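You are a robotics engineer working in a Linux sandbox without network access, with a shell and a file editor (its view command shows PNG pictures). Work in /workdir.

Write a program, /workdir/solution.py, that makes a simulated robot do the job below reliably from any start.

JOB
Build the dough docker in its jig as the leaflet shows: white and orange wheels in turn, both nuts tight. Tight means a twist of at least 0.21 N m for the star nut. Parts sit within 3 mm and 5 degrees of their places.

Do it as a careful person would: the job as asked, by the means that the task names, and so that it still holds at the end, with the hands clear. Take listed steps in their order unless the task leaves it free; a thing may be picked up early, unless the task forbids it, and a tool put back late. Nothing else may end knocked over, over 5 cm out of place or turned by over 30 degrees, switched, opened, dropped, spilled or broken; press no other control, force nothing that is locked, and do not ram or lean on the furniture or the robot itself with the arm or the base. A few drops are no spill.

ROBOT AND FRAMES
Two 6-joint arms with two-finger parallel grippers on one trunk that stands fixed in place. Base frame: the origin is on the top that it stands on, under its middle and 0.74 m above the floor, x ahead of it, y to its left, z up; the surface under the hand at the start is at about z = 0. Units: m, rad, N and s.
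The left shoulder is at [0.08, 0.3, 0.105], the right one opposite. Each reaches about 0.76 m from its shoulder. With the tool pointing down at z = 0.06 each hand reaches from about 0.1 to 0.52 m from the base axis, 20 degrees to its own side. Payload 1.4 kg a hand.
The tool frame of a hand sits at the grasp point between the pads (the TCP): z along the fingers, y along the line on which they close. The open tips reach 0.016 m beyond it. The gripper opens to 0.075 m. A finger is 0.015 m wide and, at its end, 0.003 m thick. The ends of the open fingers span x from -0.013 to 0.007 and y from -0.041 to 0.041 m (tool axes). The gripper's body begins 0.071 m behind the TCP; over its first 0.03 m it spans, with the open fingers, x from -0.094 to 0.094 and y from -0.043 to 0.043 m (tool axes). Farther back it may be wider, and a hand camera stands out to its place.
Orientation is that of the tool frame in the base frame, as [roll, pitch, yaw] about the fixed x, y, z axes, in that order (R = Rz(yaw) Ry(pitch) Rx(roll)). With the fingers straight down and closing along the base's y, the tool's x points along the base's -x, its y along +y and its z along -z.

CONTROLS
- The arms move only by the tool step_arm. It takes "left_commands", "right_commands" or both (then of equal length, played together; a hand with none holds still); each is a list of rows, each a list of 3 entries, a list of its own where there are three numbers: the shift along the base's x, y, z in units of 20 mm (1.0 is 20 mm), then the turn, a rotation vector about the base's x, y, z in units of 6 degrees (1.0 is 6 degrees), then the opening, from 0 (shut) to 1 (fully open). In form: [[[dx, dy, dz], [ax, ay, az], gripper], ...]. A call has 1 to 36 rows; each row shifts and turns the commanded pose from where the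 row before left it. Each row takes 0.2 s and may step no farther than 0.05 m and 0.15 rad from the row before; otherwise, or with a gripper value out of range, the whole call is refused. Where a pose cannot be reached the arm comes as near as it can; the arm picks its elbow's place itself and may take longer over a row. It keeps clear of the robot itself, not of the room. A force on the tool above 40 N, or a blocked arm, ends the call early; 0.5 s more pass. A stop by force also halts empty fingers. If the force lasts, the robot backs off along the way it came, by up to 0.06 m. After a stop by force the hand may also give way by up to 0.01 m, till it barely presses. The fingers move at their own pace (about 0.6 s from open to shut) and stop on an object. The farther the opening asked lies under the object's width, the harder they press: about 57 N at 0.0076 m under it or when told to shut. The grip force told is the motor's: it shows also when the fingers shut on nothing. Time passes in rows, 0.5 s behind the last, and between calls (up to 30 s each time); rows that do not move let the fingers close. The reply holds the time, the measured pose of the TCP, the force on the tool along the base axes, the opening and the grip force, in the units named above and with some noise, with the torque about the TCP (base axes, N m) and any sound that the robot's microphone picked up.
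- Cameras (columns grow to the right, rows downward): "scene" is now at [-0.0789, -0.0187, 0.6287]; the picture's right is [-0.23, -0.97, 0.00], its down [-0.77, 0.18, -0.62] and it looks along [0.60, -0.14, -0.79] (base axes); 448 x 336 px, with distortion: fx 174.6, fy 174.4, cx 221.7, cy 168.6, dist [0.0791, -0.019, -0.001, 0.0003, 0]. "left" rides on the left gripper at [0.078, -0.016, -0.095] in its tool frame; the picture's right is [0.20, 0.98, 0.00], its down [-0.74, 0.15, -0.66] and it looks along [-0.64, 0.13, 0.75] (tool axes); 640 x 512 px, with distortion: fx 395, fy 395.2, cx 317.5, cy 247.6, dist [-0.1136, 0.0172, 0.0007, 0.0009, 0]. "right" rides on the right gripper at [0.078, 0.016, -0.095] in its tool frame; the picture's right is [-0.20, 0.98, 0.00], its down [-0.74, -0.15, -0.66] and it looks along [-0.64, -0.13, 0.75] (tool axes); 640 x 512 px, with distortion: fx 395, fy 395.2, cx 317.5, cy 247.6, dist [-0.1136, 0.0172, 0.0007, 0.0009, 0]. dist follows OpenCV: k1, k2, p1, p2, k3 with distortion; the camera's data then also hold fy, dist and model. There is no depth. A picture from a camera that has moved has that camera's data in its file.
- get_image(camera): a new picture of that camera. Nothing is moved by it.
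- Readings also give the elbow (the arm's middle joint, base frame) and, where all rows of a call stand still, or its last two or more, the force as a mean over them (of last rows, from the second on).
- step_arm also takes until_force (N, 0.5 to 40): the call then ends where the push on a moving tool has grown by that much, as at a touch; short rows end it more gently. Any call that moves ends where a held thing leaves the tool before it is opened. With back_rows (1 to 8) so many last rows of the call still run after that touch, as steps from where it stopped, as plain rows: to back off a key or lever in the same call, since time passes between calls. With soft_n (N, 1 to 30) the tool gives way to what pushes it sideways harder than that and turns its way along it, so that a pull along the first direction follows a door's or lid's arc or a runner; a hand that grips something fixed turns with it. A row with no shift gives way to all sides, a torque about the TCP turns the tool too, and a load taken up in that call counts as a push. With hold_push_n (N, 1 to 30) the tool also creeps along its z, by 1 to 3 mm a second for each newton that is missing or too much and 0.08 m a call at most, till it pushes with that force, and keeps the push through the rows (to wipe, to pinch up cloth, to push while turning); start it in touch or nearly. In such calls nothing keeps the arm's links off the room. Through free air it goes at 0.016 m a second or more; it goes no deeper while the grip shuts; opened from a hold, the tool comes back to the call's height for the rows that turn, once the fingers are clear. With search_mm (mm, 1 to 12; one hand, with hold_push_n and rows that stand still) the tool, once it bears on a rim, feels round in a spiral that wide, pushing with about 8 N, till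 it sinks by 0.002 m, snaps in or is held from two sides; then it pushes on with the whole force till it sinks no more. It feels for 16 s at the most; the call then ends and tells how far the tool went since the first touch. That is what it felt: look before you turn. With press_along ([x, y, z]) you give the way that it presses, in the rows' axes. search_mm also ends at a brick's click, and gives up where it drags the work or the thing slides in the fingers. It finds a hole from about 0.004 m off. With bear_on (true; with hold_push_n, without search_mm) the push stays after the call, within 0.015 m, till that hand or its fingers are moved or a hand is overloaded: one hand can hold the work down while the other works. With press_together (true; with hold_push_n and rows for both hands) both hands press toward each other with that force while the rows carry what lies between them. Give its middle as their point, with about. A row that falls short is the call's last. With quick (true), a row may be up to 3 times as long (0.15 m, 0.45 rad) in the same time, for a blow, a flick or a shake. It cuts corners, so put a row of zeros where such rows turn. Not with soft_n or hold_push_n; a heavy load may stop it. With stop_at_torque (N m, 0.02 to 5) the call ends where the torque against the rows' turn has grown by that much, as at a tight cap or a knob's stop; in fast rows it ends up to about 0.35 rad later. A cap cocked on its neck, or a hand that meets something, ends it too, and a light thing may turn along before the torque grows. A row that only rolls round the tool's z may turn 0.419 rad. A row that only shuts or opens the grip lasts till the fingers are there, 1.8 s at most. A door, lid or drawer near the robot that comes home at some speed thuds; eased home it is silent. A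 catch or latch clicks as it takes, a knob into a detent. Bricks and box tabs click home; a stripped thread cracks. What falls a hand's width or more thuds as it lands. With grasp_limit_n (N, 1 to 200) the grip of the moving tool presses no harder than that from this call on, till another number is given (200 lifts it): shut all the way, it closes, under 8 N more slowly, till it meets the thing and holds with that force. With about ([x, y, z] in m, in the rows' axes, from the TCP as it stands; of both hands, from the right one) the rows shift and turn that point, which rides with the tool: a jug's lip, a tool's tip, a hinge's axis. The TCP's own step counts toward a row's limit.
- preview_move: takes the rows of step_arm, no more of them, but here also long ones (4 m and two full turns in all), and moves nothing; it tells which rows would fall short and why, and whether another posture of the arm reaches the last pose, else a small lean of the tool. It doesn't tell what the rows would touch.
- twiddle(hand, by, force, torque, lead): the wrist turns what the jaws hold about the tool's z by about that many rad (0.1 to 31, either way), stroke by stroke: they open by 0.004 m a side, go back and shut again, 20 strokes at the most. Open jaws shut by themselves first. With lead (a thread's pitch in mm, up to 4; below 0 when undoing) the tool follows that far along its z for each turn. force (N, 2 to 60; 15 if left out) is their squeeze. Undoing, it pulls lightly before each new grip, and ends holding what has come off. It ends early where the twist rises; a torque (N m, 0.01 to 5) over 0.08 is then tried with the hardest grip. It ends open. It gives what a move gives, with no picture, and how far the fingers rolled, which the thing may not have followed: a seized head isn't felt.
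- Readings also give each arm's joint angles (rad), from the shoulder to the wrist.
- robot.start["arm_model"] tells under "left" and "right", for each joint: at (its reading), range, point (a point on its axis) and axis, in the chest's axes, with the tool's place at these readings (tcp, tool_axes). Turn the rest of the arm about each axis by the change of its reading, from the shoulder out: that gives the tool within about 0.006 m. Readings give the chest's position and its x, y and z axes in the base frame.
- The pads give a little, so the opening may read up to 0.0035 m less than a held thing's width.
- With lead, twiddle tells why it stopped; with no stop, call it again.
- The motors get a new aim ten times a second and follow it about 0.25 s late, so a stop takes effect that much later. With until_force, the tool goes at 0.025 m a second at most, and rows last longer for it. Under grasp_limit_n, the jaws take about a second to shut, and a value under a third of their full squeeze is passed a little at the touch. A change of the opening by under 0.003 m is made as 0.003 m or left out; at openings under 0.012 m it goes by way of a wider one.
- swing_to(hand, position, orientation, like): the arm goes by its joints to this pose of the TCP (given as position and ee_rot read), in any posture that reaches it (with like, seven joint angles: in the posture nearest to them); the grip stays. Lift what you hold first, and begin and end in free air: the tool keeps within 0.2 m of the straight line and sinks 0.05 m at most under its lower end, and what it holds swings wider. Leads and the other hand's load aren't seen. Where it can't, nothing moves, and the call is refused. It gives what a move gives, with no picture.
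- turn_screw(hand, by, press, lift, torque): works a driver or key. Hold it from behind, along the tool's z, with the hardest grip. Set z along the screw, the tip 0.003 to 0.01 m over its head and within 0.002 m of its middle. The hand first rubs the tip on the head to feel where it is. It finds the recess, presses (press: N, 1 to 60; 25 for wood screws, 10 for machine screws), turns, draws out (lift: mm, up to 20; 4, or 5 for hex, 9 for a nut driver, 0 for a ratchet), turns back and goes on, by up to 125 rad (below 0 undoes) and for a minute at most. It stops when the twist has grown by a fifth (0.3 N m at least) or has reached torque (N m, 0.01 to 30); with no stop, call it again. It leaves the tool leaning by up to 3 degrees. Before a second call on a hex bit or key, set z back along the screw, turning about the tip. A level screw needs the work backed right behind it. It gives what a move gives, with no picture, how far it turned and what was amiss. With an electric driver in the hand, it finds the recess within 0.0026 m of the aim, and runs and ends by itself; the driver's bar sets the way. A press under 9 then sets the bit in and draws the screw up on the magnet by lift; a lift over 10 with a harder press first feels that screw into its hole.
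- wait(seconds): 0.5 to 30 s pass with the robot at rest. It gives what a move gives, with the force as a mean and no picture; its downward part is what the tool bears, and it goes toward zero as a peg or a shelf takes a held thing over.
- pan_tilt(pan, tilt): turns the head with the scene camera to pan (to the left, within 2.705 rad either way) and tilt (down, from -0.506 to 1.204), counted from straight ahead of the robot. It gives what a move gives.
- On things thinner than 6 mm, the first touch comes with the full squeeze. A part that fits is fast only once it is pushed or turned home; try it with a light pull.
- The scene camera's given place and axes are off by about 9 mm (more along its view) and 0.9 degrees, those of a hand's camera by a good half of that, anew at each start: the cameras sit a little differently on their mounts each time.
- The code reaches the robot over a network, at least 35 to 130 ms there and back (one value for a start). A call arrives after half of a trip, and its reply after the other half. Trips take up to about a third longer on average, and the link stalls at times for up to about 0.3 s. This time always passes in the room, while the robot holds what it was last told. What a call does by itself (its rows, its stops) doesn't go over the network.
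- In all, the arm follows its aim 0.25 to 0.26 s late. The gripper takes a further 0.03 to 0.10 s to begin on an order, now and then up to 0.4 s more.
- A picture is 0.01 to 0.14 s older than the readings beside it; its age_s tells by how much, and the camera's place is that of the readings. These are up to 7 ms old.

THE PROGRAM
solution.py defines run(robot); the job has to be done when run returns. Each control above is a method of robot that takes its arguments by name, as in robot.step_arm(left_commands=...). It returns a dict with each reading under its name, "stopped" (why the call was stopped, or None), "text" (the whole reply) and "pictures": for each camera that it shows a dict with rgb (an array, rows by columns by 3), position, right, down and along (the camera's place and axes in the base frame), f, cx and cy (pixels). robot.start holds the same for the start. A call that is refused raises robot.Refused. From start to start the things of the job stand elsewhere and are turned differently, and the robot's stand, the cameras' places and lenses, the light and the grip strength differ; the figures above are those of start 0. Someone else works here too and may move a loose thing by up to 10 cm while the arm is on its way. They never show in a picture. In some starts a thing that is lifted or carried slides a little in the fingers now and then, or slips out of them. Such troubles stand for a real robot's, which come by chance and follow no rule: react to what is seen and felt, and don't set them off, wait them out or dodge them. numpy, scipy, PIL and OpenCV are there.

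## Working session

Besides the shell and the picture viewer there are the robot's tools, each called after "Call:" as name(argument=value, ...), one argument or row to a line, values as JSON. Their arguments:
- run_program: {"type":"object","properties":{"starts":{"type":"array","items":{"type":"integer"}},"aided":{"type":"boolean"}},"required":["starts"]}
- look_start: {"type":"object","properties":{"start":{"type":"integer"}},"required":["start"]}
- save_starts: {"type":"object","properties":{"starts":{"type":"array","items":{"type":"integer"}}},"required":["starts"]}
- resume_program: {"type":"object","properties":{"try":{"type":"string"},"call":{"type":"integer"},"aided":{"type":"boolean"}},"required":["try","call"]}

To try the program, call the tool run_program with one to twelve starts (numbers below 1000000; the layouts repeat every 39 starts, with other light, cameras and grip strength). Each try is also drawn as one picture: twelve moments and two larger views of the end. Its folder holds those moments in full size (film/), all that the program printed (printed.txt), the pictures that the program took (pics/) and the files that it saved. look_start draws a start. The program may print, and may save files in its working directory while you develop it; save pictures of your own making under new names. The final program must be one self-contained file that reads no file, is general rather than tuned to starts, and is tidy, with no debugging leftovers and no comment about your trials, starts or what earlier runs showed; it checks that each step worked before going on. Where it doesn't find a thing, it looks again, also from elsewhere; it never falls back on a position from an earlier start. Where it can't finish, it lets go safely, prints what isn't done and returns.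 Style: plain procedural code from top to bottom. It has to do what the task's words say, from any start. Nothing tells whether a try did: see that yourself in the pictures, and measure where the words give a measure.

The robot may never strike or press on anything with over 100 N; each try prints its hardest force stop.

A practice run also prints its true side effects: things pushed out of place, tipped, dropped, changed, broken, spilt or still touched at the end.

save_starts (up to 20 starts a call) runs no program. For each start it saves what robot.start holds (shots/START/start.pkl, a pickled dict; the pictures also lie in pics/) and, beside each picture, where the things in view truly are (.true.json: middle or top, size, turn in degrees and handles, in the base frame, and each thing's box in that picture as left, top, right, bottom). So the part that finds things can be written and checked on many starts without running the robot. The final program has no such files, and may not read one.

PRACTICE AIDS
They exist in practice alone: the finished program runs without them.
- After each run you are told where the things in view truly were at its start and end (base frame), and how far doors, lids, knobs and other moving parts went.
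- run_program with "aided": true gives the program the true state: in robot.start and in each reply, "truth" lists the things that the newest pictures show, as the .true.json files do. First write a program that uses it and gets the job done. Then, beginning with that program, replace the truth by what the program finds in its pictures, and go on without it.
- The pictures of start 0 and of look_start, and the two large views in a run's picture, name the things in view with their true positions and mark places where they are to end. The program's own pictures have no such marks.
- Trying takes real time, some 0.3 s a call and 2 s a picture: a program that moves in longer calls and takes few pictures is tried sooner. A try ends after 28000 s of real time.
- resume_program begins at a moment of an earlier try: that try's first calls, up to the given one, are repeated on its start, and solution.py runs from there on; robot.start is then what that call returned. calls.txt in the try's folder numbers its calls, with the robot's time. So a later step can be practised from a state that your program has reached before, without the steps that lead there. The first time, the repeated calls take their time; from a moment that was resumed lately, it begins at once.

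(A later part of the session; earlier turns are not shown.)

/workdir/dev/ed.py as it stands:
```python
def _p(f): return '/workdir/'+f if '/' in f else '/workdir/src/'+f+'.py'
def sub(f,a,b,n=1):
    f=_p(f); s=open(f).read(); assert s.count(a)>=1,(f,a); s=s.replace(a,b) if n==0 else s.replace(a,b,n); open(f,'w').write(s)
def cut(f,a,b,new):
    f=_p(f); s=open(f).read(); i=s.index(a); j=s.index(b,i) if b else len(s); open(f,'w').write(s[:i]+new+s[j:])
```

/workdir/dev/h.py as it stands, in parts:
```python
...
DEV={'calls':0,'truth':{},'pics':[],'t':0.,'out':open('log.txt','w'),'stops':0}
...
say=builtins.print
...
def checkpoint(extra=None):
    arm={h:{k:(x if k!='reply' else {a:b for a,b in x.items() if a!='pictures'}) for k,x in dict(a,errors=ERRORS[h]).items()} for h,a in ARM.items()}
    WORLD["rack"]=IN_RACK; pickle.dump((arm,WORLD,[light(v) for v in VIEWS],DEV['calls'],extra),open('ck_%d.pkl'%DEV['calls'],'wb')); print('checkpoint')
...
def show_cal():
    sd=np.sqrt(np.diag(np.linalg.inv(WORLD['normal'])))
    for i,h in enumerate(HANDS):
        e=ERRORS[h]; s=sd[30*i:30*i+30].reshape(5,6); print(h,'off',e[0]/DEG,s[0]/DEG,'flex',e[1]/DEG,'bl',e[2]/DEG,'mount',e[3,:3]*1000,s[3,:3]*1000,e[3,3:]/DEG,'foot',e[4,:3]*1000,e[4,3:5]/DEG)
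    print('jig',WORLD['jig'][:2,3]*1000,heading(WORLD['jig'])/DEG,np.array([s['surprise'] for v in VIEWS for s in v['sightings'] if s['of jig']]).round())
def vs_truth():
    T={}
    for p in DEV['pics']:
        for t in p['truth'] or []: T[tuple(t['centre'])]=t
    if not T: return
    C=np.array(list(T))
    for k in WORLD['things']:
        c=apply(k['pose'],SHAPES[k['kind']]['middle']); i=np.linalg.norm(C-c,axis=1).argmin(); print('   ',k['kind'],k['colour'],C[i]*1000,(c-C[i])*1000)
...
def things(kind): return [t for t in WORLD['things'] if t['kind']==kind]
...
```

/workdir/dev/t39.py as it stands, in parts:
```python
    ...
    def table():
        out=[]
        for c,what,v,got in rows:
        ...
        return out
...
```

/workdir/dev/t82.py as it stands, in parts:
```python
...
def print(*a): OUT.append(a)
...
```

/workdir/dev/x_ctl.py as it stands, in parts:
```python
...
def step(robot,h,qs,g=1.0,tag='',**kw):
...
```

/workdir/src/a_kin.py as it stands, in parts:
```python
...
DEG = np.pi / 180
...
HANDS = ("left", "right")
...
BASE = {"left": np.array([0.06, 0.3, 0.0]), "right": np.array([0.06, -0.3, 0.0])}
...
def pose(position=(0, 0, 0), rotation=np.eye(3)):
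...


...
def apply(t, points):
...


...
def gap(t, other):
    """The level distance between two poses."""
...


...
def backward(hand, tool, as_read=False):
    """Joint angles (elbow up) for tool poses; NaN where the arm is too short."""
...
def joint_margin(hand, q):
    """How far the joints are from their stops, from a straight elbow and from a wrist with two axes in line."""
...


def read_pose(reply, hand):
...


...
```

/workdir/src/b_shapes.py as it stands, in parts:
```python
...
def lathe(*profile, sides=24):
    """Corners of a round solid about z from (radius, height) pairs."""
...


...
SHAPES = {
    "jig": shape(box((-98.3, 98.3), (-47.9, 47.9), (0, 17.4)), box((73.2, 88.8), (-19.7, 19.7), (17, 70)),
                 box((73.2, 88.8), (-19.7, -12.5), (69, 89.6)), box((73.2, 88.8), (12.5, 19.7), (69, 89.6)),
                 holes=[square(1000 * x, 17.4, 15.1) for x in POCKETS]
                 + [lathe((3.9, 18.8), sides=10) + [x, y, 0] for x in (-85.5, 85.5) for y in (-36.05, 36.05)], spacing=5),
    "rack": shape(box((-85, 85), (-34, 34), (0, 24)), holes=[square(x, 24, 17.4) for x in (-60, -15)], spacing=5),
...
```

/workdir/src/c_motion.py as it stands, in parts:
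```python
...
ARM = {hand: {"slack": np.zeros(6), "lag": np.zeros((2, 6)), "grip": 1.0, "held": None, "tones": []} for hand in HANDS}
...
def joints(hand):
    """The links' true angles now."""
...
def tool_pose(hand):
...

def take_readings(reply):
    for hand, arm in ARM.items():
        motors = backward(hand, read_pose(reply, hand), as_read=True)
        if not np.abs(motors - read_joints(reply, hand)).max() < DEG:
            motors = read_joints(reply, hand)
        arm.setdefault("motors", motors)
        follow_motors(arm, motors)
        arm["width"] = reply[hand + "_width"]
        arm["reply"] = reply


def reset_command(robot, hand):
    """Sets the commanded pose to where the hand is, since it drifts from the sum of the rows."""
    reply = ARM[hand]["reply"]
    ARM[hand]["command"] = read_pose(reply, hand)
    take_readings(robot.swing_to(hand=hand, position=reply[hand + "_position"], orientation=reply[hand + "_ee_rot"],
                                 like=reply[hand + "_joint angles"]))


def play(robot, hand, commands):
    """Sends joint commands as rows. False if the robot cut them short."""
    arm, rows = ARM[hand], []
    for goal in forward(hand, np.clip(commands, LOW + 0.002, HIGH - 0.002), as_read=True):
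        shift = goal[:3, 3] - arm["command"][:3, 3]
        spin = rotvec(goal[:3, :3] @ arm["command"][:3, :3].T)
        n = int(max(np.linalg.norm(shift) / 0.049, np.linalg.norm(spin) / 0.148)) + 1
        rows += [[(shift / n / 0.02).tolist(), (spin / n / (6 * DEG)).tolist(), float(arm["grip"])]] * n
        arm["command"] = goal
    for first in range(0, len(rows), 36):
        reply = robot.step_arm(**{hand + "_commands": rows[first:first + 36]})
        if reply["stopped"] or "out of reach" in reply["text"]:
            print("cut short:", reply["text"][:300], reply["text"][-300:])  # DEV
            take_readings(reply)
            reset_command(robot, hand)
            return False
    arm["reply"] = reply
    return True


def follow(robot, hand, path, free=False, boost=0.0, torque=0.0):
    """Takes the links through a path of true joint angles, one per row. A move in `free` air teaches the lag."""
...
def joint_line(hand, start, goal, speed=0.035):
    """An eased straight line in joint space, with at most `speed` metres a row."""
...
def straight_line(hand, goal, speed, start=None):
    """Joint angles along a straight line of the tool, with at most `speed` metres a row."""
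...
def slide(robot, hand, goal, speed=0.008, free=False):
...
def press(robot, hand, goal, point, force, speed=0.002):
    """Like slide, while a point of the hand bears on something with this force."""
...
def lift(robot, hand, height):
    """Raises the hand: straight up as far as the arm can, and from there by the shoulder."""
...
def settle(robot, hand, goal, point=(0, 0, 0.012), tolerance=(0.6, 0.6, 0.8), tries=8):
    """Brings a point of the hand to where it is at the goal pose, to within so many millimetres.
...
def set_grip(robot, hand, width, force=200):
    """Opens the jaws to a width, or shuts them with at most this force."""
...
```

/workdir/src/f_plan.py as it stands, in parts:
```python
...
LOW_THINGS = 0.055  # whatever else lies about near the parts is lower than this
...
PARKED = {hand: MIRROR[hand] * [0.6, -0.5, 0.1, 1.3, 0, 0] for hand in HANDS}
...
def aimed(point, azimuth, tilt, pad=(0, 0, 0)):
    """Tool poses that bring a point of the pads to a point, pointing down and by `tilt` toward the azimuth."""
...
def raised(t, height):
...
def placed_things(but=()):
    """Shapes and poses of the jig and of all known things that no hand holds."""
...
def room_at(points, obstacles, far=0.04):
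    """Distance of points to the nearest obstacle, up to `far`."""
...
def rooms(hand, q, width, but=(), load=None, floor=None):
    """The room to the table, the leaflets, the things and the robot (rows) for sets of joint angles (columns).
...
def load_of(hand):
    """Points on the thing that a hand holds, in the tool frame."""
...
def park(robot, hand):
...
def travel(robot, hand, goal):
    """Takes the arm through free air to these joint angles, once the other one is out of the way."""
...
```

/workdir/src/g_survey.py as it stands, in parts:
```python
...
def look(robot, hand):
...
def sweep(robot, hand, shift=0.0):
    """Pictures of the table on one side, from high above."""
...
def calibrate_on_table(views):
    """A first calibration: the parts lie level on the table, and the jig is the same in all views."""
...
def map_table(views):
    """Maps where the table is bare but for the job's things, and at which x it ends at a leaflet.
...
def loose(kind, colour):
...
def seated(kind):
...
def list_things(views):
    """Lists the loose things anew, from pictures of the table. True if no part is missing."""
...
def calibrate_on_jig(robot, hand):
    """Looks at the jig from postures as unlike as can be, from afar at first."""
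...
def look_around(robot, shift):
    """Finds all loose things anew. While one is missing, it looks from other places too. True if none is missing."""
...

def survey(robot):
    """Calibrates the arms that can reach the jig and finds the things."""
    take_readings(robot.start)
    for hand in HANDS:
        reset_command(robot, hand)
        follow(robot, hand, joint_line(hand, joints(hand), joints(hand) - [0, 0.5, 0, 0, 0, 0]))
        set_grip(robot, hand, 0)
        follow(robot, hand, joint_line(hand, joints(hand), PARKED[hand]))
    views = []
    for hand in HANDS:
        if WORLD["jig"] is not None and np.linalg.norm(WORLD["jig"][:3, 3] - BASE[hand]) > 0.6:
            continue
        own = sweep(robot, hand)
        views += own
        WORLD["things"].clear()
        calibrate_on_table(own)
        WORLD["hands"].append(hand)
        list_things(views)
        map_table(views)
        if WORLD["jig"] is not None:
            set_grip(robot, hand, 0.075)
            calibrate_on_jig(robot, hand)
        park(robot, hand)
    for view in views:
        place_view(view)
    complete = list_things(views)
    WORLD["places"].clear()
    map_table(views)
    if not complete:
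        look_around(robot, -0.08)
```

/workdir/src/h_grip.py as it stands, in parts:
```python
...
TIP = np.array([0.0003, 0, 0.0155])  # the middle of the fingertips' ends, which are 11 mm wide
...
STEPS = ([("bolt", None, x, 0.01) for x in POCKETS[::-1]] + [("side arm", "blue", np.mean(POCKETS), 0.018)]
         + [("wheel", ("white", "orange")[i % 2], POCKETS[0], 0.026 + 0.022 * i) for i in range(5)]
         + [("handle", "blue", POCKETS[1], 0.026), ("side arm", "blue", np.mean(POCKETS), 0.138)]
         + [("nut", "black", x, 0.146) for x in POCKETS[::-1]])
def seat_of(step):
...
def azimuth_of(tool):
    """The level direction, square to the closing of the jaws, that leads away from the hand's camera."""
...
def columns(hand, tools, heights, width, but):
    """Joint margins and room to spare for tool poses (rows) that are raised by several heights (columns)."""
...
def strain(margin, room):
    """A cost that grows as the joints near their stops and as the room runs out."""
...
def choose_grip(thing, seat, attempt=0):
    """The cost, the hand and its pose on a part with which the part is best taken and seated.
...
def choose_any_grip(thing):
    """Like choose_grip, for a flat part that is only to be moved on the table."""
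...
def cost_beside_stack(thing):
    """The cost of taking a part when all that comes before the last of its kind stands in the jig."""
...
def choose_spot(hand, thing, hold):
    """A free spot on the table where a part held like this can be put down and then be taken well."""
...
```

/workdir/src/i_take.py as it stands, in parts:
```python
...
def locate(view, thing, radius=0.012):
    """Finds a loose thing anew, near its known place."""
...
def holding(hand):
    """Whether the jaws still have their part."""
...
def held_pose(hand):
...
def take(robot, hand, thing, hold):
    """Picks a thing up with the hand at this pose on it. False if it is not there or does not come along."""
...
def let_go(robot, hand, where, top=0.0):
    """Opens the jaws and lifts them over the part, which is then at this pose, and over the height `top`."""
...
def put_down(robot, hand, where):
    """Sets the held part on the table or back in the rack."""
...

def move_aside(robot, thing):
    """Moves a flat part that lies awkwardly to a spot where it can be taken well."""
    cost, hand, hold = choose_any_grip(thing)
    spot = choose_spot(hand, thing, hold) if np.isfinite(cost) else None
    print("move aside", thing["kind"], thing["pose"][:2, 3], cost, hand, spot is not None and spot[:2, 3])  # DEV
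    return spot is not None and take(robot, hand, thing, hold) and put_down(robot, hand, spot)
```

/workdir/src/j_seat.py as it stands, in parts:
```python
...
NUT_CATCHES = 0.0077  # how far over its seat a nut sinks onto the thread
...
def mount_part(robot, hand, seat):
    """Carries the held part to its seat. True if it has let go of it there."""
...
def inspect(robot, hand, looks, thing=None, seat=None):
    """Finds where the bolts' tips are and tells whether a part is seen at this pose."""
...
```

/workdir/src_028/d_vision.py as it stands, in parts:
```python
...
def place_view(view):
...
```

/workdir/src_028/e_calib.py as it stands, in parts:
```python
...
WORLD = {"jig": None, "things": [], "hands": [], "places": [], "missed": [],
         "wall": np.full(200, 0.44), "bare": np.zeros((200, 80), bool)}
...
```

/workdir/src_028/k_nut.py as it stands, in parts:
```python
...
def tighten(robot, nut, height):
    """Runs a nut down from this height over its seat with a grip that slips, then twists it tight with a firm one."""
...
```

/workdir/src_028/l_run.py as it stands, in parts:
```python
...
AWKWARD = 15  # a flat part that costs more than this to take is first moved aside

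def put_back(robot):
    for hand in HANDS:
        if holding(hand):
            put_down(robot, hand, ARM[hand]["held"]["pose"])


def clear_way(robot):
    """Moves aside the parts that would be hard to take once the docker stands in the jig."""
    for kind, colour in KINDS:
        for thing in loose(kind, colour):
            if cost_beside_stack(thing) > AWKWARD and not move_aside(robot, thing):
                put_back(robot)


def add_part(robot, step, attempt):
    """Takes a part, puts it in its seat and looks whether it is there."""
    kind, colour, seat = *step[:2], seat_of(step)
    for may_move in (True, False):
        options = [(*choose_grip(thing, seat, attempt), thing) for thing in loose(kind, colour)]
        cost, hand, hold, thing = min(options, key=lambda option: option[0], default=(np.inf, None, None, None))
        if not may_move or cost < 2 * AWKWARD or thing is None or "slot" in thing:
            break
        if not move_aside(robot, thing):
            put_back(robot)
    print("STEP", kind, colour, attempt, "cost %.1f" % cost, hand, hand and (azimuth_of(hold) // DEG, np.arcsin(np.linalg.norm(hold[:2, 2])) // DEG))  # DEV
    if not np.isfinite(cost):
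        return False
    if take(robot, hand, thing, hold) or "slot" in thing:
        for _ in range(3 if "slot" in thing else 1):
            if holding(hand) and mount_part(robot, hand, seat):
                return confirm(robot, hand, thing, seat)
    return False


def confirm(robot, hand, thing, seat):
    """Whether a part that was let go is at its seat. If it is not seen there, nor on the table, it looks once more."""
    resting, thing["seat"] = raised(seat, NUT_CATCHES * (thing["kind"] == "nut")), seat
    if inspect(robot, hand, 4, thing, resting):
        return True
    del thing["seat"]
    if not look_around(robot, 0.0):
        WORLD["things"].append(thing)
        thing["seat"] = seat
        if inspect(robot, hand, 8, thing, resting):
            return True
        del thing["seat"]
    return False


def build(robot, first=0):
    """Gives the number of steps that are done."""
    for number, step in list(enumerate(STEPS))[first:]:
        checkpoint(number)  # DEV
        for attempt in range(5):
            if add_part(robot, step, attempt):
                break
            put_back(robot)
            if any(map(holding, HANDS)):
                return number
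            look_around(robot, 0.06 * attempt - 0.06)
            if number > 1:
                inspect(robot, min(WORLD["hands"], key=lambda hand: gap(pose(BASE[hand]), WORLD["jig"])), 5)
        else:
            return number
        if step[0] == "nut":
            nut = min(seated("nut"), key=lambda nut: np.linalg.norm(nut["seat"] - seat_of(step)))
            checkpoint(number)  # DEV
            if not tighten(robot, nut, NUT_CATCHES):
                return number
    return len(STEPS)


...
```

```bash
cd /workdir && cat > /tmp/e6.py <<'EOF'
exec(open('/workdir/dev/ed.py').read())
open('/workdir/src/h_grip.py','a').write('''

def choose_drag(thing):
    """The hand, its pose with the shut fingertips on top of a part, and a shift that draws the part into the open."""
    model, best = SHAPES[thing["kind"]], (np.inf, None, None, None)
    azimuth, tilt = np.mgrid[0:360:15, 10:46:7].reshape(2, -1) * DEG
    tools = aimed(apply(thing["pose"], 2 * model["middle"] * Z), azimuth, tilt, TIP + 0.0055 * X)
    for shift in lathe((0.03, 0)):
        room = room_at(apply(thing["pose"], model["skin"]) + np.outer([0, 0.2, 0.5, 1], shift)[:, None], placed_things([thing]))
        for hand in WORLD["hands"] * int(room[1:].min() > min(room[0].min(), 0.003)):
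            ends = [columns(hand, pose(way) @ tools, [[0, 0.025]], 0, [thing]) for way in (0 * shift, shift)]
            cost = strain(*np.min(ends, axis=(0, 3))) + 0.1 / room[3].min()
            best = min(best, (cost.min(), hand, tools[cost.argmin()], shift), key=lambda option: option[0])
    return best
''')
cut('i_take','def move_aside',None,'''def drag_out(robot, thing):
    """Drags a flat part that the fingers cannot get round a little way over the table."""
    cost, hand, tool, shift = choose_drag(thing)
    print("drag", thing["kind"], cost, hand, shift, hand and (azimuth_of(tool) / DEG, np.arcsin(tool[2, 0]) / -DEG))  # DEV
    if not np.isfinite(cost):
        return False
    set_grip(robot, hand, 0)
    expected = thing["pose"][:3, 3]
    if not travel(robot, hand, backward(hand, raised(tool, 0.025))) or not locate(look(robot, hand), thing):
        return False
    tool = pose(thing["pose"][:3, 3] - expected) @ tool
    slide(robot, hand, raised(tool, 0.004), 0.005, free=True)
    if settle(robot, hand, raised(tool, 0.003), TIP, (1, 1, 1), 4) and press(robot, hand, tool, TIP, -2.5 * Z):
        press(robot, hand, pose(shift) @ tool, TIP, 1.5 * shift / np.linalg.norm(shift) - 2.5 * Z)
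    lift(robot, hand, 0.025)
    thing["pose"] = pose(shift / 2) @ thing["pose"]
    return locate(look(robot, hand), thing, 0.025)


def move_aside(robot, thing):
    """Moves a flat part that lies awkwardly to a spot where it can be taken well."""
    for may_drag in (True, True, True, False):
        cost, hand, hold = choose_any_grip(thing)
        if np.isfinite(cost) or not (may_drag and drag_out(robot, thing)):
            break
    spot = choose_spot(hand, thing, hold) if np.isfinite(cost) else None
    print("move aside", thing["kind"], thing["pose"][:2, 3], cost, hand, spot is not None and spot[:2, 3])  # DEV
    return spot is not None and take(robot, hand, thing, hold) and put_down(robot, hand, spot)
''')
cut('c_motion','def reset_command','def play','''def reset_command(robot, hand):
    """Sets the commanded pose to where the hand is, since it drifts from the sum of the rows."""
    arm, reply = ARM[hand], ARM[hand]["reply"]
    try:
        take_readings(robot.swing_to(hand=hand, position=reply[hand + "_position"], orientation=reply[hand + "_ee_rot"],
                                     like=reply[hand + "_joint angles"]))
        arm["command"] = read_pose(reply, hand)
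    except robot.Refused:
        print("refused swing")  # DEV
        arm.setdefault("command", read_pose(reply, hand))


''')
sub('c_motion','''            take_readings(reply)
            reset_command(robot, hand)
''','''            take_readings(reply)
            del arm["command"]
            reset_command(robot, hand)
''')
cut('l_run','def put_back','def clear_way','''def put_back(robot):
    """Returns what the hands hold to where it came from. True if they are empty then."""
    return all([not holding(hand) or put_down(robot, hand, ARM[hand]["held"]["pose"]) for hand in HANDS])


''')
cut('l_run','def build(',None,'''def fasten(robot, hand, nut, height):
    """Tightens a nut, trying again while it is seen on its bolt. One that has come off counts as loose."""
    for _ in range(3):
        if tighten(robot, nut, height):
            return True
        height = NUT_CATCHES / 2
        if not confirm(robot, hand, nut, nut["seat"], height):
            break
    return False


def add_part(robot, step, attempt):
    """Takes a part, puts it in its seat and looks whether it is there."""
    kind, colour, seat = *step[:2], seat_of(step)
    for may_move in (True, False):
        options = [(*choose_grip(thing, seat, attempt), thing) for thing in loose(kind, colour)]
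        cost, hand, hold, thing = min(options, key=lambda option: option[0], default=(np.inf, None, None, None))
        if not may_move or cost < 2 * AWKWARD or thing is None or "slot" in thing:
            break
        if not move_aside(robot, thing) and not put_back(robot):
            return False
    print("STEP", kind, colour, attempt, "cost %.1f" % cost, hand, hand and (azimuth_of(hold) // DEG, np.arcsin(np.linalg.norm(hold[:2, 2])) // DEG))  # DEV
    if not np.isfinite(cost):
        return False
    if take(robot, hand, thing, hold) or "slot" in thing:
        for _ in range(3 if "slot" in thing else 1):
            if holding(hand) and mount_part(robot, hand, seat):
                return confirm(robot, hand, thing, seat, NUT_CATCHES * (kind == "nut"))
    return False


def part_in(step):
    """The part that sits where a step puts one, if there is one."""
    return next((thing for thing in seated(step[0]) if np.allclose(thing["seat"], seat_of(step))), None)


def do_step(robot, step):
    """Does one step of the leaflet. After a mishap it finds all things anew and tries again."""
    hand = min(WORLD["hands"], key=lambda hand: gap(pose(BASE[hand]), WORLD["jig"]))
    for attempt in range(6):
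        checkpoint(STEPS.index(step))  # DEV
        height = NUT_CATCHES * (part_in(step) is None)
        if (part_in(step) or add_part(robot, step, attempt)) and (step[0] != "nut" or fasten(robot, hand, part_in(step), height)):
            return True
        if not put_back(robot):
            return False
        look_around(robot, 0.06 * (attempt % 3 - 1))
        if len(seated("bolt")) == 2:
            inspect(robot, hand, 5)
    return False


def build(robot, steps):
    """Does steps in their order and strikes them off the list."""
    while steps and do_step(robot, steps[0]):
        steps.pop(0)


def withdraw(robot):
    """Sets down what a hand still holds, as low as it gets, and takes the hands clear."""
    put_back(robot)
    for hand in WORLD["hands"]:
        if holding(hand):
            path = straight_line(hand, raised(tool_pose(hand), -tool_pose(hand)[2, 3]), 0.004)
            path = path[np.cumprod(joint_margin(hand, path) > 0) > 0]
            room = rooms(hand, np.vstack([joints(hand), path]), ARM[hand]["width"], load=load_of(hand), floor=0).min(0)
            follow(robot, hand, np.vstack([joints(hand), path[np.cumprod(room[1:] > 0) > 0]]))
            let_go(robot, hand, held_pose(hand), LOW_THINGS)
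        park(robot, hand)


def run(robot):
    # The first nut is twisted once more at the end, as the second one may have eased it.
    steps = STEPS + STEPS[-2:-1]
    try:
        if survey(robot):
            vs_truth(); show_cal()  # DEV
            clear_way(robot)
            build(robot, steps)
        else:
            print("The jig was not found.")
    except robot.Refused as refusal:
        print("The robot refused a move:", refusal)
    withdraw(robot)
    if steps:
        print("Not done:", ", ".join(f"{colour or 'long'} {kind}" for kind, colour, _, _ in steps))
    else:
        print("The docker is built and both nuts are tight.")
    say("left", len(steps))  # DEV
''')
cut('l_run','def add_part','def confirm','')
cut('l_run','def confirm','def fasten','''def confirm(robot, hand, thing, seat, height):
    """Whether a part rests at a height over its seat. If it is not seen there, nor on the table, it looks once more."""
    thing["seat"] = seat
    if inspect(robot, hand, 4, thing, raised(seat, height)):
        return True
    del thing["seat"]
    if not look_around(robot, 0.0):
        WORLD["things"] = [other for other in WORLD["things"] if other is not thing] + [thing]
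        thing["seat"] = seat
        if inspect(robot, hand, 8, thing, raised(seat, height)):
            return True
        del thing["seat"]
    return False


''')
sub('l_run','''            if cost_beside_stack(thing) > AWKWARD and not move_aside(robot, thing):
                put_back(robot)
''','''            if put_back(robot) and cost_beside_stack(thing) > AWKWARD:
                move_aside(robot, thing)
    put_back(robot)
''')
cut('g_survey','def survey(robot)',None,'''def survey(robot):
    """Calibrates the arms that can reach the jig and finds the things. False if it does not find the jig."""
    take_readings(robot.start)
    for hand in HANDS:
        reset_command(robot, hand)
        follow(robot, hand, joint_line(hand, joints(hand), joints(hand) - [0, 0.5, 0, 0, 0, 0]))
        set_grip(robot, hand, 0)
        follow(robot, hand, joint_line(hand, joints(hand), PARKED[hand]))
    views = []
    for shift in (0, 0.22, -0.12):
        for hand in HANDS:
            if hand in WORLD["hands"] or WORLD["jig"] is not None and gap(WORLD["jig"], pose(BASE[hand])) > 0.6:
                continue
            views += sweep(robot, hand, shift)
            WORLD["things"].clear()
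            calibrate_on_table([view for view in views if view["hand"] == hand])
            list_things(views)
            if WORLD["jig"] is None:
                follow(robot, hand, joint_line(hand, joints(hand), PARKED[hand]))
                continue
            WORLD["hands"].append(hand)
            map_table(views)
            set_grip(robot, hand, 0.075)
            calibrate_on_jig(robot, hand)
            park(robot, hand)
    if WORLD["jig"] is None:
        return False
    for view in views:
        place_view(view)
    complete = list_things(views)
    WORLD["places"].clear()
    map_table(views)
    if not complete:
        look_around(robot, -0.08)
    return True
''')
EOF
python3 /tmp/e6.py; cat src/e_calib.py | head -30; grep -n "^def \|^[A-Z_]* =" src/l_run.py; grep -H "off \[" runs/028_start{59,62,54,65}/log.txt | cut -c1-100; grep -h "jig \[" runs/028*/log.txt | cut -c1-40
```

```text
# ---------------------------------------------------------------- calibrating arms and cameras
# Every sighting of the jig or of a part that lies on the table tells something about the
# arms' errors. All of them are solved together with the jig's place by least squares.

VIEWS = []
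WORLD = {"jig": None, "things": [], "hands": [], "places": [], "missed": [],
         "wall": np.full(200, 0.44), "bare": np.zeros((200, 80), bool)}
VIEW_SPREAD = np.array([0.09, 0.02, 0.02, 0.04, 0.04, 0.04]) * DEG  # of the joints, from one view to the next


def add_sighting(view, fit):
    """Keeps a fit as a measurement in the camera's frame. Of a part, only its height and lean are known."""
    covariance = np.linalg.inv(fit["information"] + np.eye(6))
    ray = np.r_[apply(inverse(fit["pose"]), view["camera"][:3, 3]), 0, 0, 0]
    doubt = np.array([0.3, 0.3, 0.25, 1.5, 1.5, 0.7] if fit["kind"] == "jig" else [1e3, 1e3, 0.25, 15, 15, 1e3]) / 1000
    doubt = np.diag(doubt ** 2) + np.outer(ray, ray) * 0.002 ** 2 * (fit["kind"] != "jig")
    view["sightings"].append({"of jig": fit["kind"] == "jig", "seen": inverse(view["camera"]) @ fit["pose"],
                              "offset": covariance @ fit["pull"],
                              "whiten": np.linalg.cholesky(np.linalg.inv(covariance + doubt)).T})
    if not any(view is other for other in VIEWS):
        VIEWS.append(view)


def levelled(where, height=0.0):
    return pose([*where[:2, 3], height], turn(Z, np.arctan2(where[1, 0], where[0, 0])))


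def effect(where, axes, pivots):
5:AWKWARD = 15  # a flat part that costs more than this to take is first moved aside
8:def put_back(robot):
13:def clear_way(robot):
22:def confirm(robot, hand, thing, seat, height):
37:def fasten(robot, hand, nut, height):
48:def add_part(robot, step, attempt):
68:def part_in(step):
73:def do_step(robot, step):
89:def build(robot, steps):
95:def withdraw(robot):
108:def run(robot):
runs/028_start59/log.txt:[79 190s] left off [-0.16  0.24 -0.29 -1.23 -1.44 -5.54] [0.59 0.11 0.18 0.
runs/028_start59/log.txt:[79 190s] right off [0.   0.33 0.   0.   0.   0.  ] [0.6 0.5 0.5 2.  2.  2.
runs/028_start62/log.txt:[80 214s] left off [-0.03  0.82  0.06  0.82 -1.42  3.21] [0.59 0.11 0.18 0.
runs/028_start62/log.txt:[80 214s] right off [0.   0.33 0.   0.   0.   0.  ] [0.6 0.5 0.5 2.  2.  2.
runs/028_start54/log.txt:[77 178s] left off [ 0.02  0.71  0.15 -0.38  0.57  2.1 ] [0.59 0.1  0.19 0.
runs/028_start54/log.txt:[77 178s] right off [0.   0.33 0.   0.   0.   0.  ] [0.6 0.5 0.5 2.  2.  2.
runs/028_start65/log.txt:[150 378s] left off [-0.1   0.56  0.24 -0.64  2.24 -0.13] [0.4  0.14 0.18 0
runs/028_start65/log.txt:[150 378s] right off [ 0.27  0.39 -0.41 -2.14  1.01 -1.95] [0.4  0.2  0.23 
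[77 178s] jig [369.26 333.04] 0.29635937
[81 211s] jig [367.62 325.88] -0.3167736
[148 363s] jig [368.4  31.1] 0.230449260
[79 190s] jig [377.11 320.6 ] -0.3769881
[148 339s] jig [359.68 -71.68] -0.011124
[80 214s] jig [366.32 329.09] -0.4475254
[152 380s] jig [359.8   26.74] -0.178516
[81 220s] jig [367.91 428.66] 0.14603706
[150 378s] jig [374.47  34.08] 0.5401722
[152 395s] jig [360.5   32.89] -0.117356
[84 260s] jig [367.27 435.14] 0.51004477
[152 404s] jig [363.14  32.27] 0.1974155
```

```bash
cd /workdir && wc -l src/*.py && cat src/l_run.py && cat src/g_survey.py
```

```text
   134 src/a_kin.py
   121 src/b_shapes.py
   207 src/c_motion.py
   258 src/d_vision.py
    83 src/e_calib.py
   156 src/f_plan.py
   237 src/g_survey.py
   182 src/h_grip.py
   184 src/i_take.py
   265 src/j_seat.py
    74 src/k_nut.py
   125 src/l_run.py
  2026 total


# ---------------------------------------------------------------- the job

AWKWARD = 15  # a flat part that costs more than this to take is first moved aside


def put_back(robot):
    """Returns what the hands hold to where it came from. True if they are empty then."""
    return all([not holding(hand) or put_down(robot, hand, ARM[hand]["held"]["pose"]) for hand in HANDS])


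def clear_way(robot):
    """Moves aside the parts that would be hard to take once the docker stands in the jig."""
    for kind, colour in KINDS:
        for thing in loose(kind, colour):
            if put_back(robot) and cost_beside_stack(thing) > AWKWARD:
                move_aside(robot, thing)
    put_back(robot)


def confirm(robot, hand, thing, seat, height):
    """Whether a part rests at a height over its seat. If it is not seen there, nor on the table, it looks once more."""
    thing["seat"] = seat
    if inspect(robot, hand, 4, thing, raised(seat, height)):
        return True
    del thing["seat"]
    if not look_around(robot, 0.0):
        WORLD["things"] = [other for other in WORLD["things"] if other is not thing] + [thing]
        thing["seat"] = seat
        if inspect(robot, hand, 8, thing, raised(seat, height)):
            return True
        del thing["seat"]
    return False


def fasten(robot, hand, nut, height):
    """Tightens a nut, trying again while it is seen on its bolt. One that has come off counts as loose."""
    for _ in range(3):
        if tighten(robot, nut, height):
            return True
        height = NUT_CATCHES / 2
        if not confirm(robot, hand, nut, nut["seat"], height):
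            break
    return False


def add_part(robot, step, attempt):
    """Takes a part, puts it in its seat and looks whether it is there."""
    kind, colour, seat = *step[:2], seat_of(step)
    for may_move in (True, False):
        options = [(*choose_grip(thing, seat, attempt), thing) for thing in loose(kind, colour)]
        cost, hand, hold, thing = min(options, key=lambda option: option[0], default=(np.inf, None, None, None))
        if not may_move or cost < 2 * AWKWARD or thing is None or "slot" in thing:
            break
        if not move_aside(robot, thing) and not put_back(robot):
            return False
    print("STEP", kind, colour, attempt, "cost %.1f" % cost, hand, hand and (azimuth_of(hold) // DEG, np.arcsin(np.linalg.norm(hold[:2, 2])) // DEG))  # DEV
    if not np.isfinite(cost):
        return False
    if take(robot, hand, thing, hold) or "slot" in thing:
        for _ in range(3 if "slot" in thing else 1):
            if holding(hand) and mount_part(robot, hand, seat):
                return confirm(robot, hand, thing, seat, NUT_CATCHES * (kind == "nut"))
    return False


def part_in(step):
    """The part that sits where a step puts one, if there is one."""
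    return next((thing for thing in seated(step[0]) if np.allclose(thing["seat"], seat_of(step))), None)


def do_step(robot, step):
    """Does one step of the leaflet. After a mishap it finds all things anew and tries again."""
    hand = min(WORLD["hands"], key=lambda hand: gap(pose(BASE[hand]), WORLD["jig"]))
    for attempt in range(6):
        checkpoint(STEPS.index(step))  # DEV
        height = NUT_CATCHES * (part_in(step) is None)
        if (part_in(step) or add_part(robot, step, attempt)) and (step[0] != "nut" or fasten(robot, hand, part_in(step), height)):
            return True
        if not put_back(robot):
            return False
        look_around(robot, 0.06 * (attempt % 3 - 1))
        if len(seated("bolt")) == 2:
            inspect(robot, hand, 5)
    return False


def build(robot, steps):
    """Does steps in their order and strikes them off the list."""
    while steps and do_step(robot, steps[0]):
        steps.pop(0)


def withdraw(robot):
    """Sets down what a hand still holds, as low as it gets, and takes the hands clear."""
    put_back(robot)
    for hand in WORLD["hands"]:
        if holding(hand):
            path = straight_line(hand, raised(tool_pose(hand), -tool_pose(hand)[2, 3]), 0.004)
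            path = path[np.cumprod(joint_margin(hand, path) > 0) > 0]
            room = rooms(hand, np.vstack([joints(hand), path]), ARM[hand]["width"], load=load_of(hand), floor=0).min(0)
            follow(robot, hand, np.vstack([joints(hand), path[np.cumprod(room[1:] > 0) > 0]]))
            let_go(robot, hand, held_pose(hand), LOW_THINGS)
        park(robot, hand)


def run(robot):
    # The first nut is twisted once more at the end, as the second one may have eased it.
    steps = STEPS + STEPS[-2:-1]
    try:
        if survey(robot):
            vs_truth(); show_cal()  # DEV
            clear_way(robot)
            build(robot, steps)
        else:
            print("The jig was not found.")
    except robot.Refused as refusal:
        print("The robot refused a move:", refusal)
    withdraw(robot)
    if steps:
        print("Not done:", ", ".join(f"{colour or 'long'} {kind}" for kind, colour, _, _ in steps))
    else:
        print("The docker is built and both nuts are tight.")
    say("left", len(steps))  # DEV


# ---------------------------------------------------------------- finding the jig and the parts

SWEEP = ([(q1, -0.2, 0, 1.42, 0.45, 1.57) for q1 in (0.9, 0.45, 0, -0.45, -0.9, -1.35)] + [(-1.35, -0.2, 0, 1.42, 0.85, 1.57)]
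         + [(q1, 0.25, -0.55, 1.42, -0.45, -1.57) for q1 in (-0.6, -0.15, 0.3, 0.75, 1.2)]
         + [(q1, -0.5, 0.15, 1.41, 0, -1.85) for q1 in (1.05, 0.35, -0.35, -0.97)])
IN_RACK = [{"kind": "bolt", "colour": None, "slot": pose([x, 0, 0.008])} for x in (-0.06, -0.015)] + [
    {"kind": "handle", "colour": "blue", "slot": pose([0.04, 0, 0.024], turn(Y, 1.2 * DEG))}]


def look(robot, hand):
    view = make_view(hand, robot.get_image(camera=hand)["pictures"][hand])
    ARM[hand]["motors"] = view["motors"]
    return view


def in_the_way(view, but=()):
    """All that may hide something in a view."""
    held = ARM[view["hand"]]["held"]
    riding = gripper(view["width"])
    if held is not None and not any(held is thing for thing in but):
        riding.append((SHAPES[held["kind"]], held["in hand"]))
    return [(model, view["tool"] @ place) for model, place in riding] + placed_things(but)


def table_around(view, fit):
    """The share of bare table in a ring round a thing."""
    model = SHAPES[fit["kind"]]
    ring = lathe((1, 0), sides=40) * (1.15 * model["half"] + 0.006) + model["middle"] * [1, 1, 0]
    ring = ring[unhidden(view, model, fit["pose"], ring, in_the_way(view))]
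    u, v = to_pixels(view, apply(fit["pose"], ring)).round().astype(int).T
    return (colour_map(view, "table") + colour_map(view, "wood"))[v, u].sum() / (len(ring) + 1)


def things_in(view, spread, kinds=KINDS):
    """Fits of the things that stand on the table in a view, apart from those known already and those far from the jig."""
    return [fit for kind, colour in kinds for fit in detect(view, kind, colour, spread, in_the_way(view))
            if table_around(view, fit) > 0.5 and (WORLD["jig"] is None or gap(fit["pose"], WORLD["jig"]) < 0.6)]


def agreed(fits, within=0.035):
    """The best fit of each thing that was seen, the best attested first."""
    groups = []
    for fit in sorted(fits, key=lambda fit: -fit["score"] * fit["count"] ** 0.25):
        near = [group for group in groups if gap(group[0]["pose"], fit["pose"]) < within]
        near[0].append(fit) if near else groups.append([fit])
    return [group[0] for group in sorted(groups, key=lambda group: -sum(fit["score"] - 0.45 for fit in group))]


def sweep(robot, hand, shift=0.0):
    """Pictures of the table on one side, from high above."""
    views = []
    for q in SWEEP:
        follow(robot, hand, joint_line(hand, joints(hand), MIRROR[hand] * (q + shift * np.eye(6)[0])))
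        views.append(look(robot, hand))
    return views


def calibrate_on_table(views):
    """A first calibration: the parts lie level on the table, and the jig is the same in all views."""
    for stage, spread in enumerate((standing(0.02, 0.05), standing(0.006, 0.02))):
        for view in views:
            place_view(view)
            view["sightings"].clear()
            for fit in things_in(view, spread):
                add_sighting(view, fit)
        jigs = [(view, fit) for view in views * stage
                for fit in detect(view, "jig", "brown", spread, in_the_way(view, ["jig"]))
                if WORLD["jig"] is None or gap(fit["pose"], WORLD["jig"]) < 0.12]
        if jigs:
            best = agreed([fit for _, fit in jigs])[0]["pose"]
            WORLD["jig"] = levelled(best) if WORLD["jig"] is None else WORLD["jig"]
            for view, fit in jigs:
                if gap(fit["pose"], best) < 0.04:
                    add_sighting(view, fit)
        calibrate(2, 1e4)
        calibrate(4)


def area_between(places, grow):
    """A map of the table that marks the area between some places, grown by so many centimetres."""
    area = np.zeros((200, 80), np.uint8)
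    cv2.fillConvexPoly(area, cv2.convexHull(np.transpose(cell_of(np.array(places))[::-1]).astype(np.int32)), 1)
    return cv2.distanceTransform(1 - area, cv2.DIST_L2, 3) <= grow


def map_table(views):
    """Maps where the table is bare but for the job's things, and at which x it ends at a leaflet.

    Colour cannot tell wooden things or the floor from the table, so only the area between the job's things is trusted.
    """
    x, y = np.meshgrid(np.arange(80) / 100 + 0.005, np.arange(200) / 100 - 0.995)
    cells = np.c_[x.ravel(), y.ravel(), 0 * x.ravel()]
    bare = room_at(cells, placed_things()) < 0.025
    for view in views:
        pixels = to_pixels(view, cells)
        seen = in_picture(pixels)
        u, v = pixels[seen].round().astype(int).T
        bare[seen] |= cv2.medianBlur(colour_map(view, "table"), 5)[v, u] > 0
    bare = cv2.erode(cv2.medianBlur(bare.reshape(x.shape).astype(np.uint8), 3), np.ones((3, 3)))
    _, patches, stats, _ = cv2.connectedComponentsWithStats(bare, connectivity=4)
    bare = (bare > 0) & (stats[patches, 4] > 150)
    WORLD["wall"] = np.clip((x * bare).max(1) + 0.005, 0.44, 0.72)
    WORLD["places"] = WORLD["places"] + [where[:3, 3] for _, where in placed_things()]
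    WORLD["bare"] = bare & area_between(WORLD["places"] + [BASE[hand] for hand in WORLD["hands"]], 5)


def loose(kind, colour):
    return [thing for thing in WORLD["things"] if (thing["kind"], thing["colour"]) == (kind, colour) and "seat" not in thing]


def seated(kind):
    return [thing for thing in WORLD["things"] if thing["kind"] == kind and "seat" in thing]


def find_turn(views, handle):
    """Turns the handle on its peg as the pictures show it."""
    poses, votes = spun(handle["pose"], np.arange(-180, 180, 4) * DEG), 0
    grip = apply(poses, box(np.arange(0.04, 0.12, 0.01), (-0.007, 0, 0.007), [0.056])).reshape(-1, 3)
    for view in views:
        pixels = to_pixels(view, grip)
        u, v = (pixels * in_picture(pixels)[:, None]).round().astype(int).T
        votes += (colour_map(view, "blue")[v, u] * in_picture(pixels)).reshape(len(poses), -1).sum(1)
    best, spread = poses[votes.argmax()], np.diag([0.004, 0.004, 0.002, 0.01, 0.01, 0.05])
    fits = [fit_near(view, "handle", "blue", best, 0.006, [0], spread, in_the_way(view, [handle])) for view in views]
    if any(fits):
        handle["pose"] = spun(best, np.median([difference(best, fit["pose"])[5] for fit in fits if fit]))


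def list_things(views):
    """Lists the loose things anew, from pictures of the table. True if no part is missing."""
    things = WORLD["things"]
    things[:] = [thing for thing in things if "seat" in thing]
    spread = standing(0.003, 0.01)
    racks = agreed([fit for view in views for fit in things_in(view, spread, [("rack", "wood")])])
    for rack in racks[:1]:
        where = levelled(rack["pose"])
        things.append({"kind": "rack", "colour": "wood", "pose": where})
        things += [dict(slot, pose=where @ slot["slot"]) for slot in IN_RACK]
    for handle in loose("handle", "blue"):
        find_turn(views, handle)
    found = agreed([fit for view in views for fit in things_in(view, spread)])
    found.sort(key=lambda fit: sum(np.linalg.norm(fit["pose"][:3, 3] - place) < 0.02 for place in WORLD["missed"]))
    for (kind, colour), count in zip(KINDS, (3, 2, 2, 2)):
        count -= sum(thing["colour"] == colour for thing in seated(kind))
        things += [{"kind": kind, "colour": colour, "pose": levelled(fit["pose"])}
                   for fit in found if fit["colour"] == colour][:count]
    return len(things) == 13


def postures_seeing(hand, points, nearest, farthest, margin, count=20000):
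    """Postures with room to spare from which the hand's camera sees all these points beside the fingers."""
    random, middle = np.random.default_rng(0), points.mean(0)
    azimuth, tilt, roll = random.uniform([-np.pi, 0, -0.6], [np.pi, 1.1, 0.6], (count, 3)).T
    cameras = pose(middle, turn(Z, azimuth) @ turn(X, np.pi + tilt) @ turn(Z, roll))
    rays = np.c_[random.uniform([-0.45, -0.45], [0.45, -0.05], (count, 2)), np.ones(count)]
    rays *= (random.uniform(nearest, farthest, count) / np.linalg.norm(rays, axis=1))[:, None]
    cameras = cameras @ pose(-rays)
    q = backward(hand, cameras @ inverse(mount(hand)))
    local = apply(inverse(cameras), points)
    slopes = local[..., :2] / local[..., 2:]
    q = q[(joint_margin(hand, q) > 0.1) & ((slopes > [-0.8, -0.6]) & (slopes < [0.8, 0.15])).all((1, 2))][:250]
    return q[rooms(hand, q, ARM[hand]["width"], load=load_of(hand), floor=LOW_THINGS).min(0) > margin] if len(q) else q


def sight_jig(view, radius=0.006):
    fit = fit_near(view, "jig", "brown", WORLD["jig"], radius, [0], standing(0.3 * radius, radius), in_the_way(view, ["jig"]))
    if fit:
        add_sighting(view, fit)
        calibrate(2)
    return fit


def calibrate_on_jig(robot, hand):
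    """Looks at the jig from postures as unlike as can be, from afar at first."""
    corners = apply(WORLD["jig"], box((-0.085, 0.085), (-0.036, 0.036), [0.018]))
    taken = [joints(hand)]
    for count, nearest, farthest, margin, radius in ((3, 0.23, 0.36, 0.03, 0.025), (7, 0.16, 0.3, 0.02, 0.012)):
        options = postures_seeing(hand, corners, nearest, farthest, margin)
        for _ in range(count * (len(options) > 0)):
            taken.append(options[np.linalg.norm((options[:, None] - taken) * [1, 1, 1, 1, 1, 0.5], axis=2).min(1).argmax()])
            if travel(robot, hand, taken[-1]):
                sight_jig(look(robot, hand), radius)


def look_around(robot, shift):
    """Finds all loose things anew. While one is missing, it looks from other places too. True if none is missing."""
    views = []
    for shift in (shift, shift + 0.22):
        for hand in WORLD["hands"]:
            if all([park(robot, other) for other in WORLD["hands"]]):
                set_grip(robot, hand, 0)
                views += sweep(robot, hand, shift)
        if views:
            complete = list_things(views)
            map_table(views)
            if complete:
                return True
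    return False


def survey(robot):
    """Calibrates the arms that can reach the jig and finds the things. False if it does not find the jig."""
    take_readings(robot.start)
    for hand in HANDS:
        reset_command(robot, hand)
        follow(robot, hand, joint_line(hand, joints(hand), joints(hand) - [0, 0.5, 0, 0, 0, 0]))
        set_grip(robot, hand, 0)
        follow(robot, hand, joint_line(hand, joints(hand), PARKED[hand]))
    views = []
    for shift in (0, 0.22, -0.12):
        for hand in HANDS:
            if hand in WORLD["hands"] or WORLD["jig"] is not None and gap(WORLD["jig"], pose(BASE[hand])) > 0.6:
                continue
            views += sweep(robot, hand, shift)
            WORLD["things"].clear()
            calibrate_on_table([view for view in views if view["hand"] == hand])
            list_things(views)
            if WORLD["jig"] is None:
                follow(robot, hand, joint_line(hand, joints(hand), PARKED[hand]))
                continue
            WORLD["hands"].append(hand)
            map_table(views)
            set_grip(robot, hand, 0.075)
            calibrate_on_jig(robot, hand)
            park(robot, hand)
    if WORLD["jig"] is None:
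        return False
    for view in views:
        place_view(view)
    complete = list_things(views)
    WORLD["places"].clear()
    map_table(views)
    if not complete:
        look_around(robot, -0.08)
    return True
```

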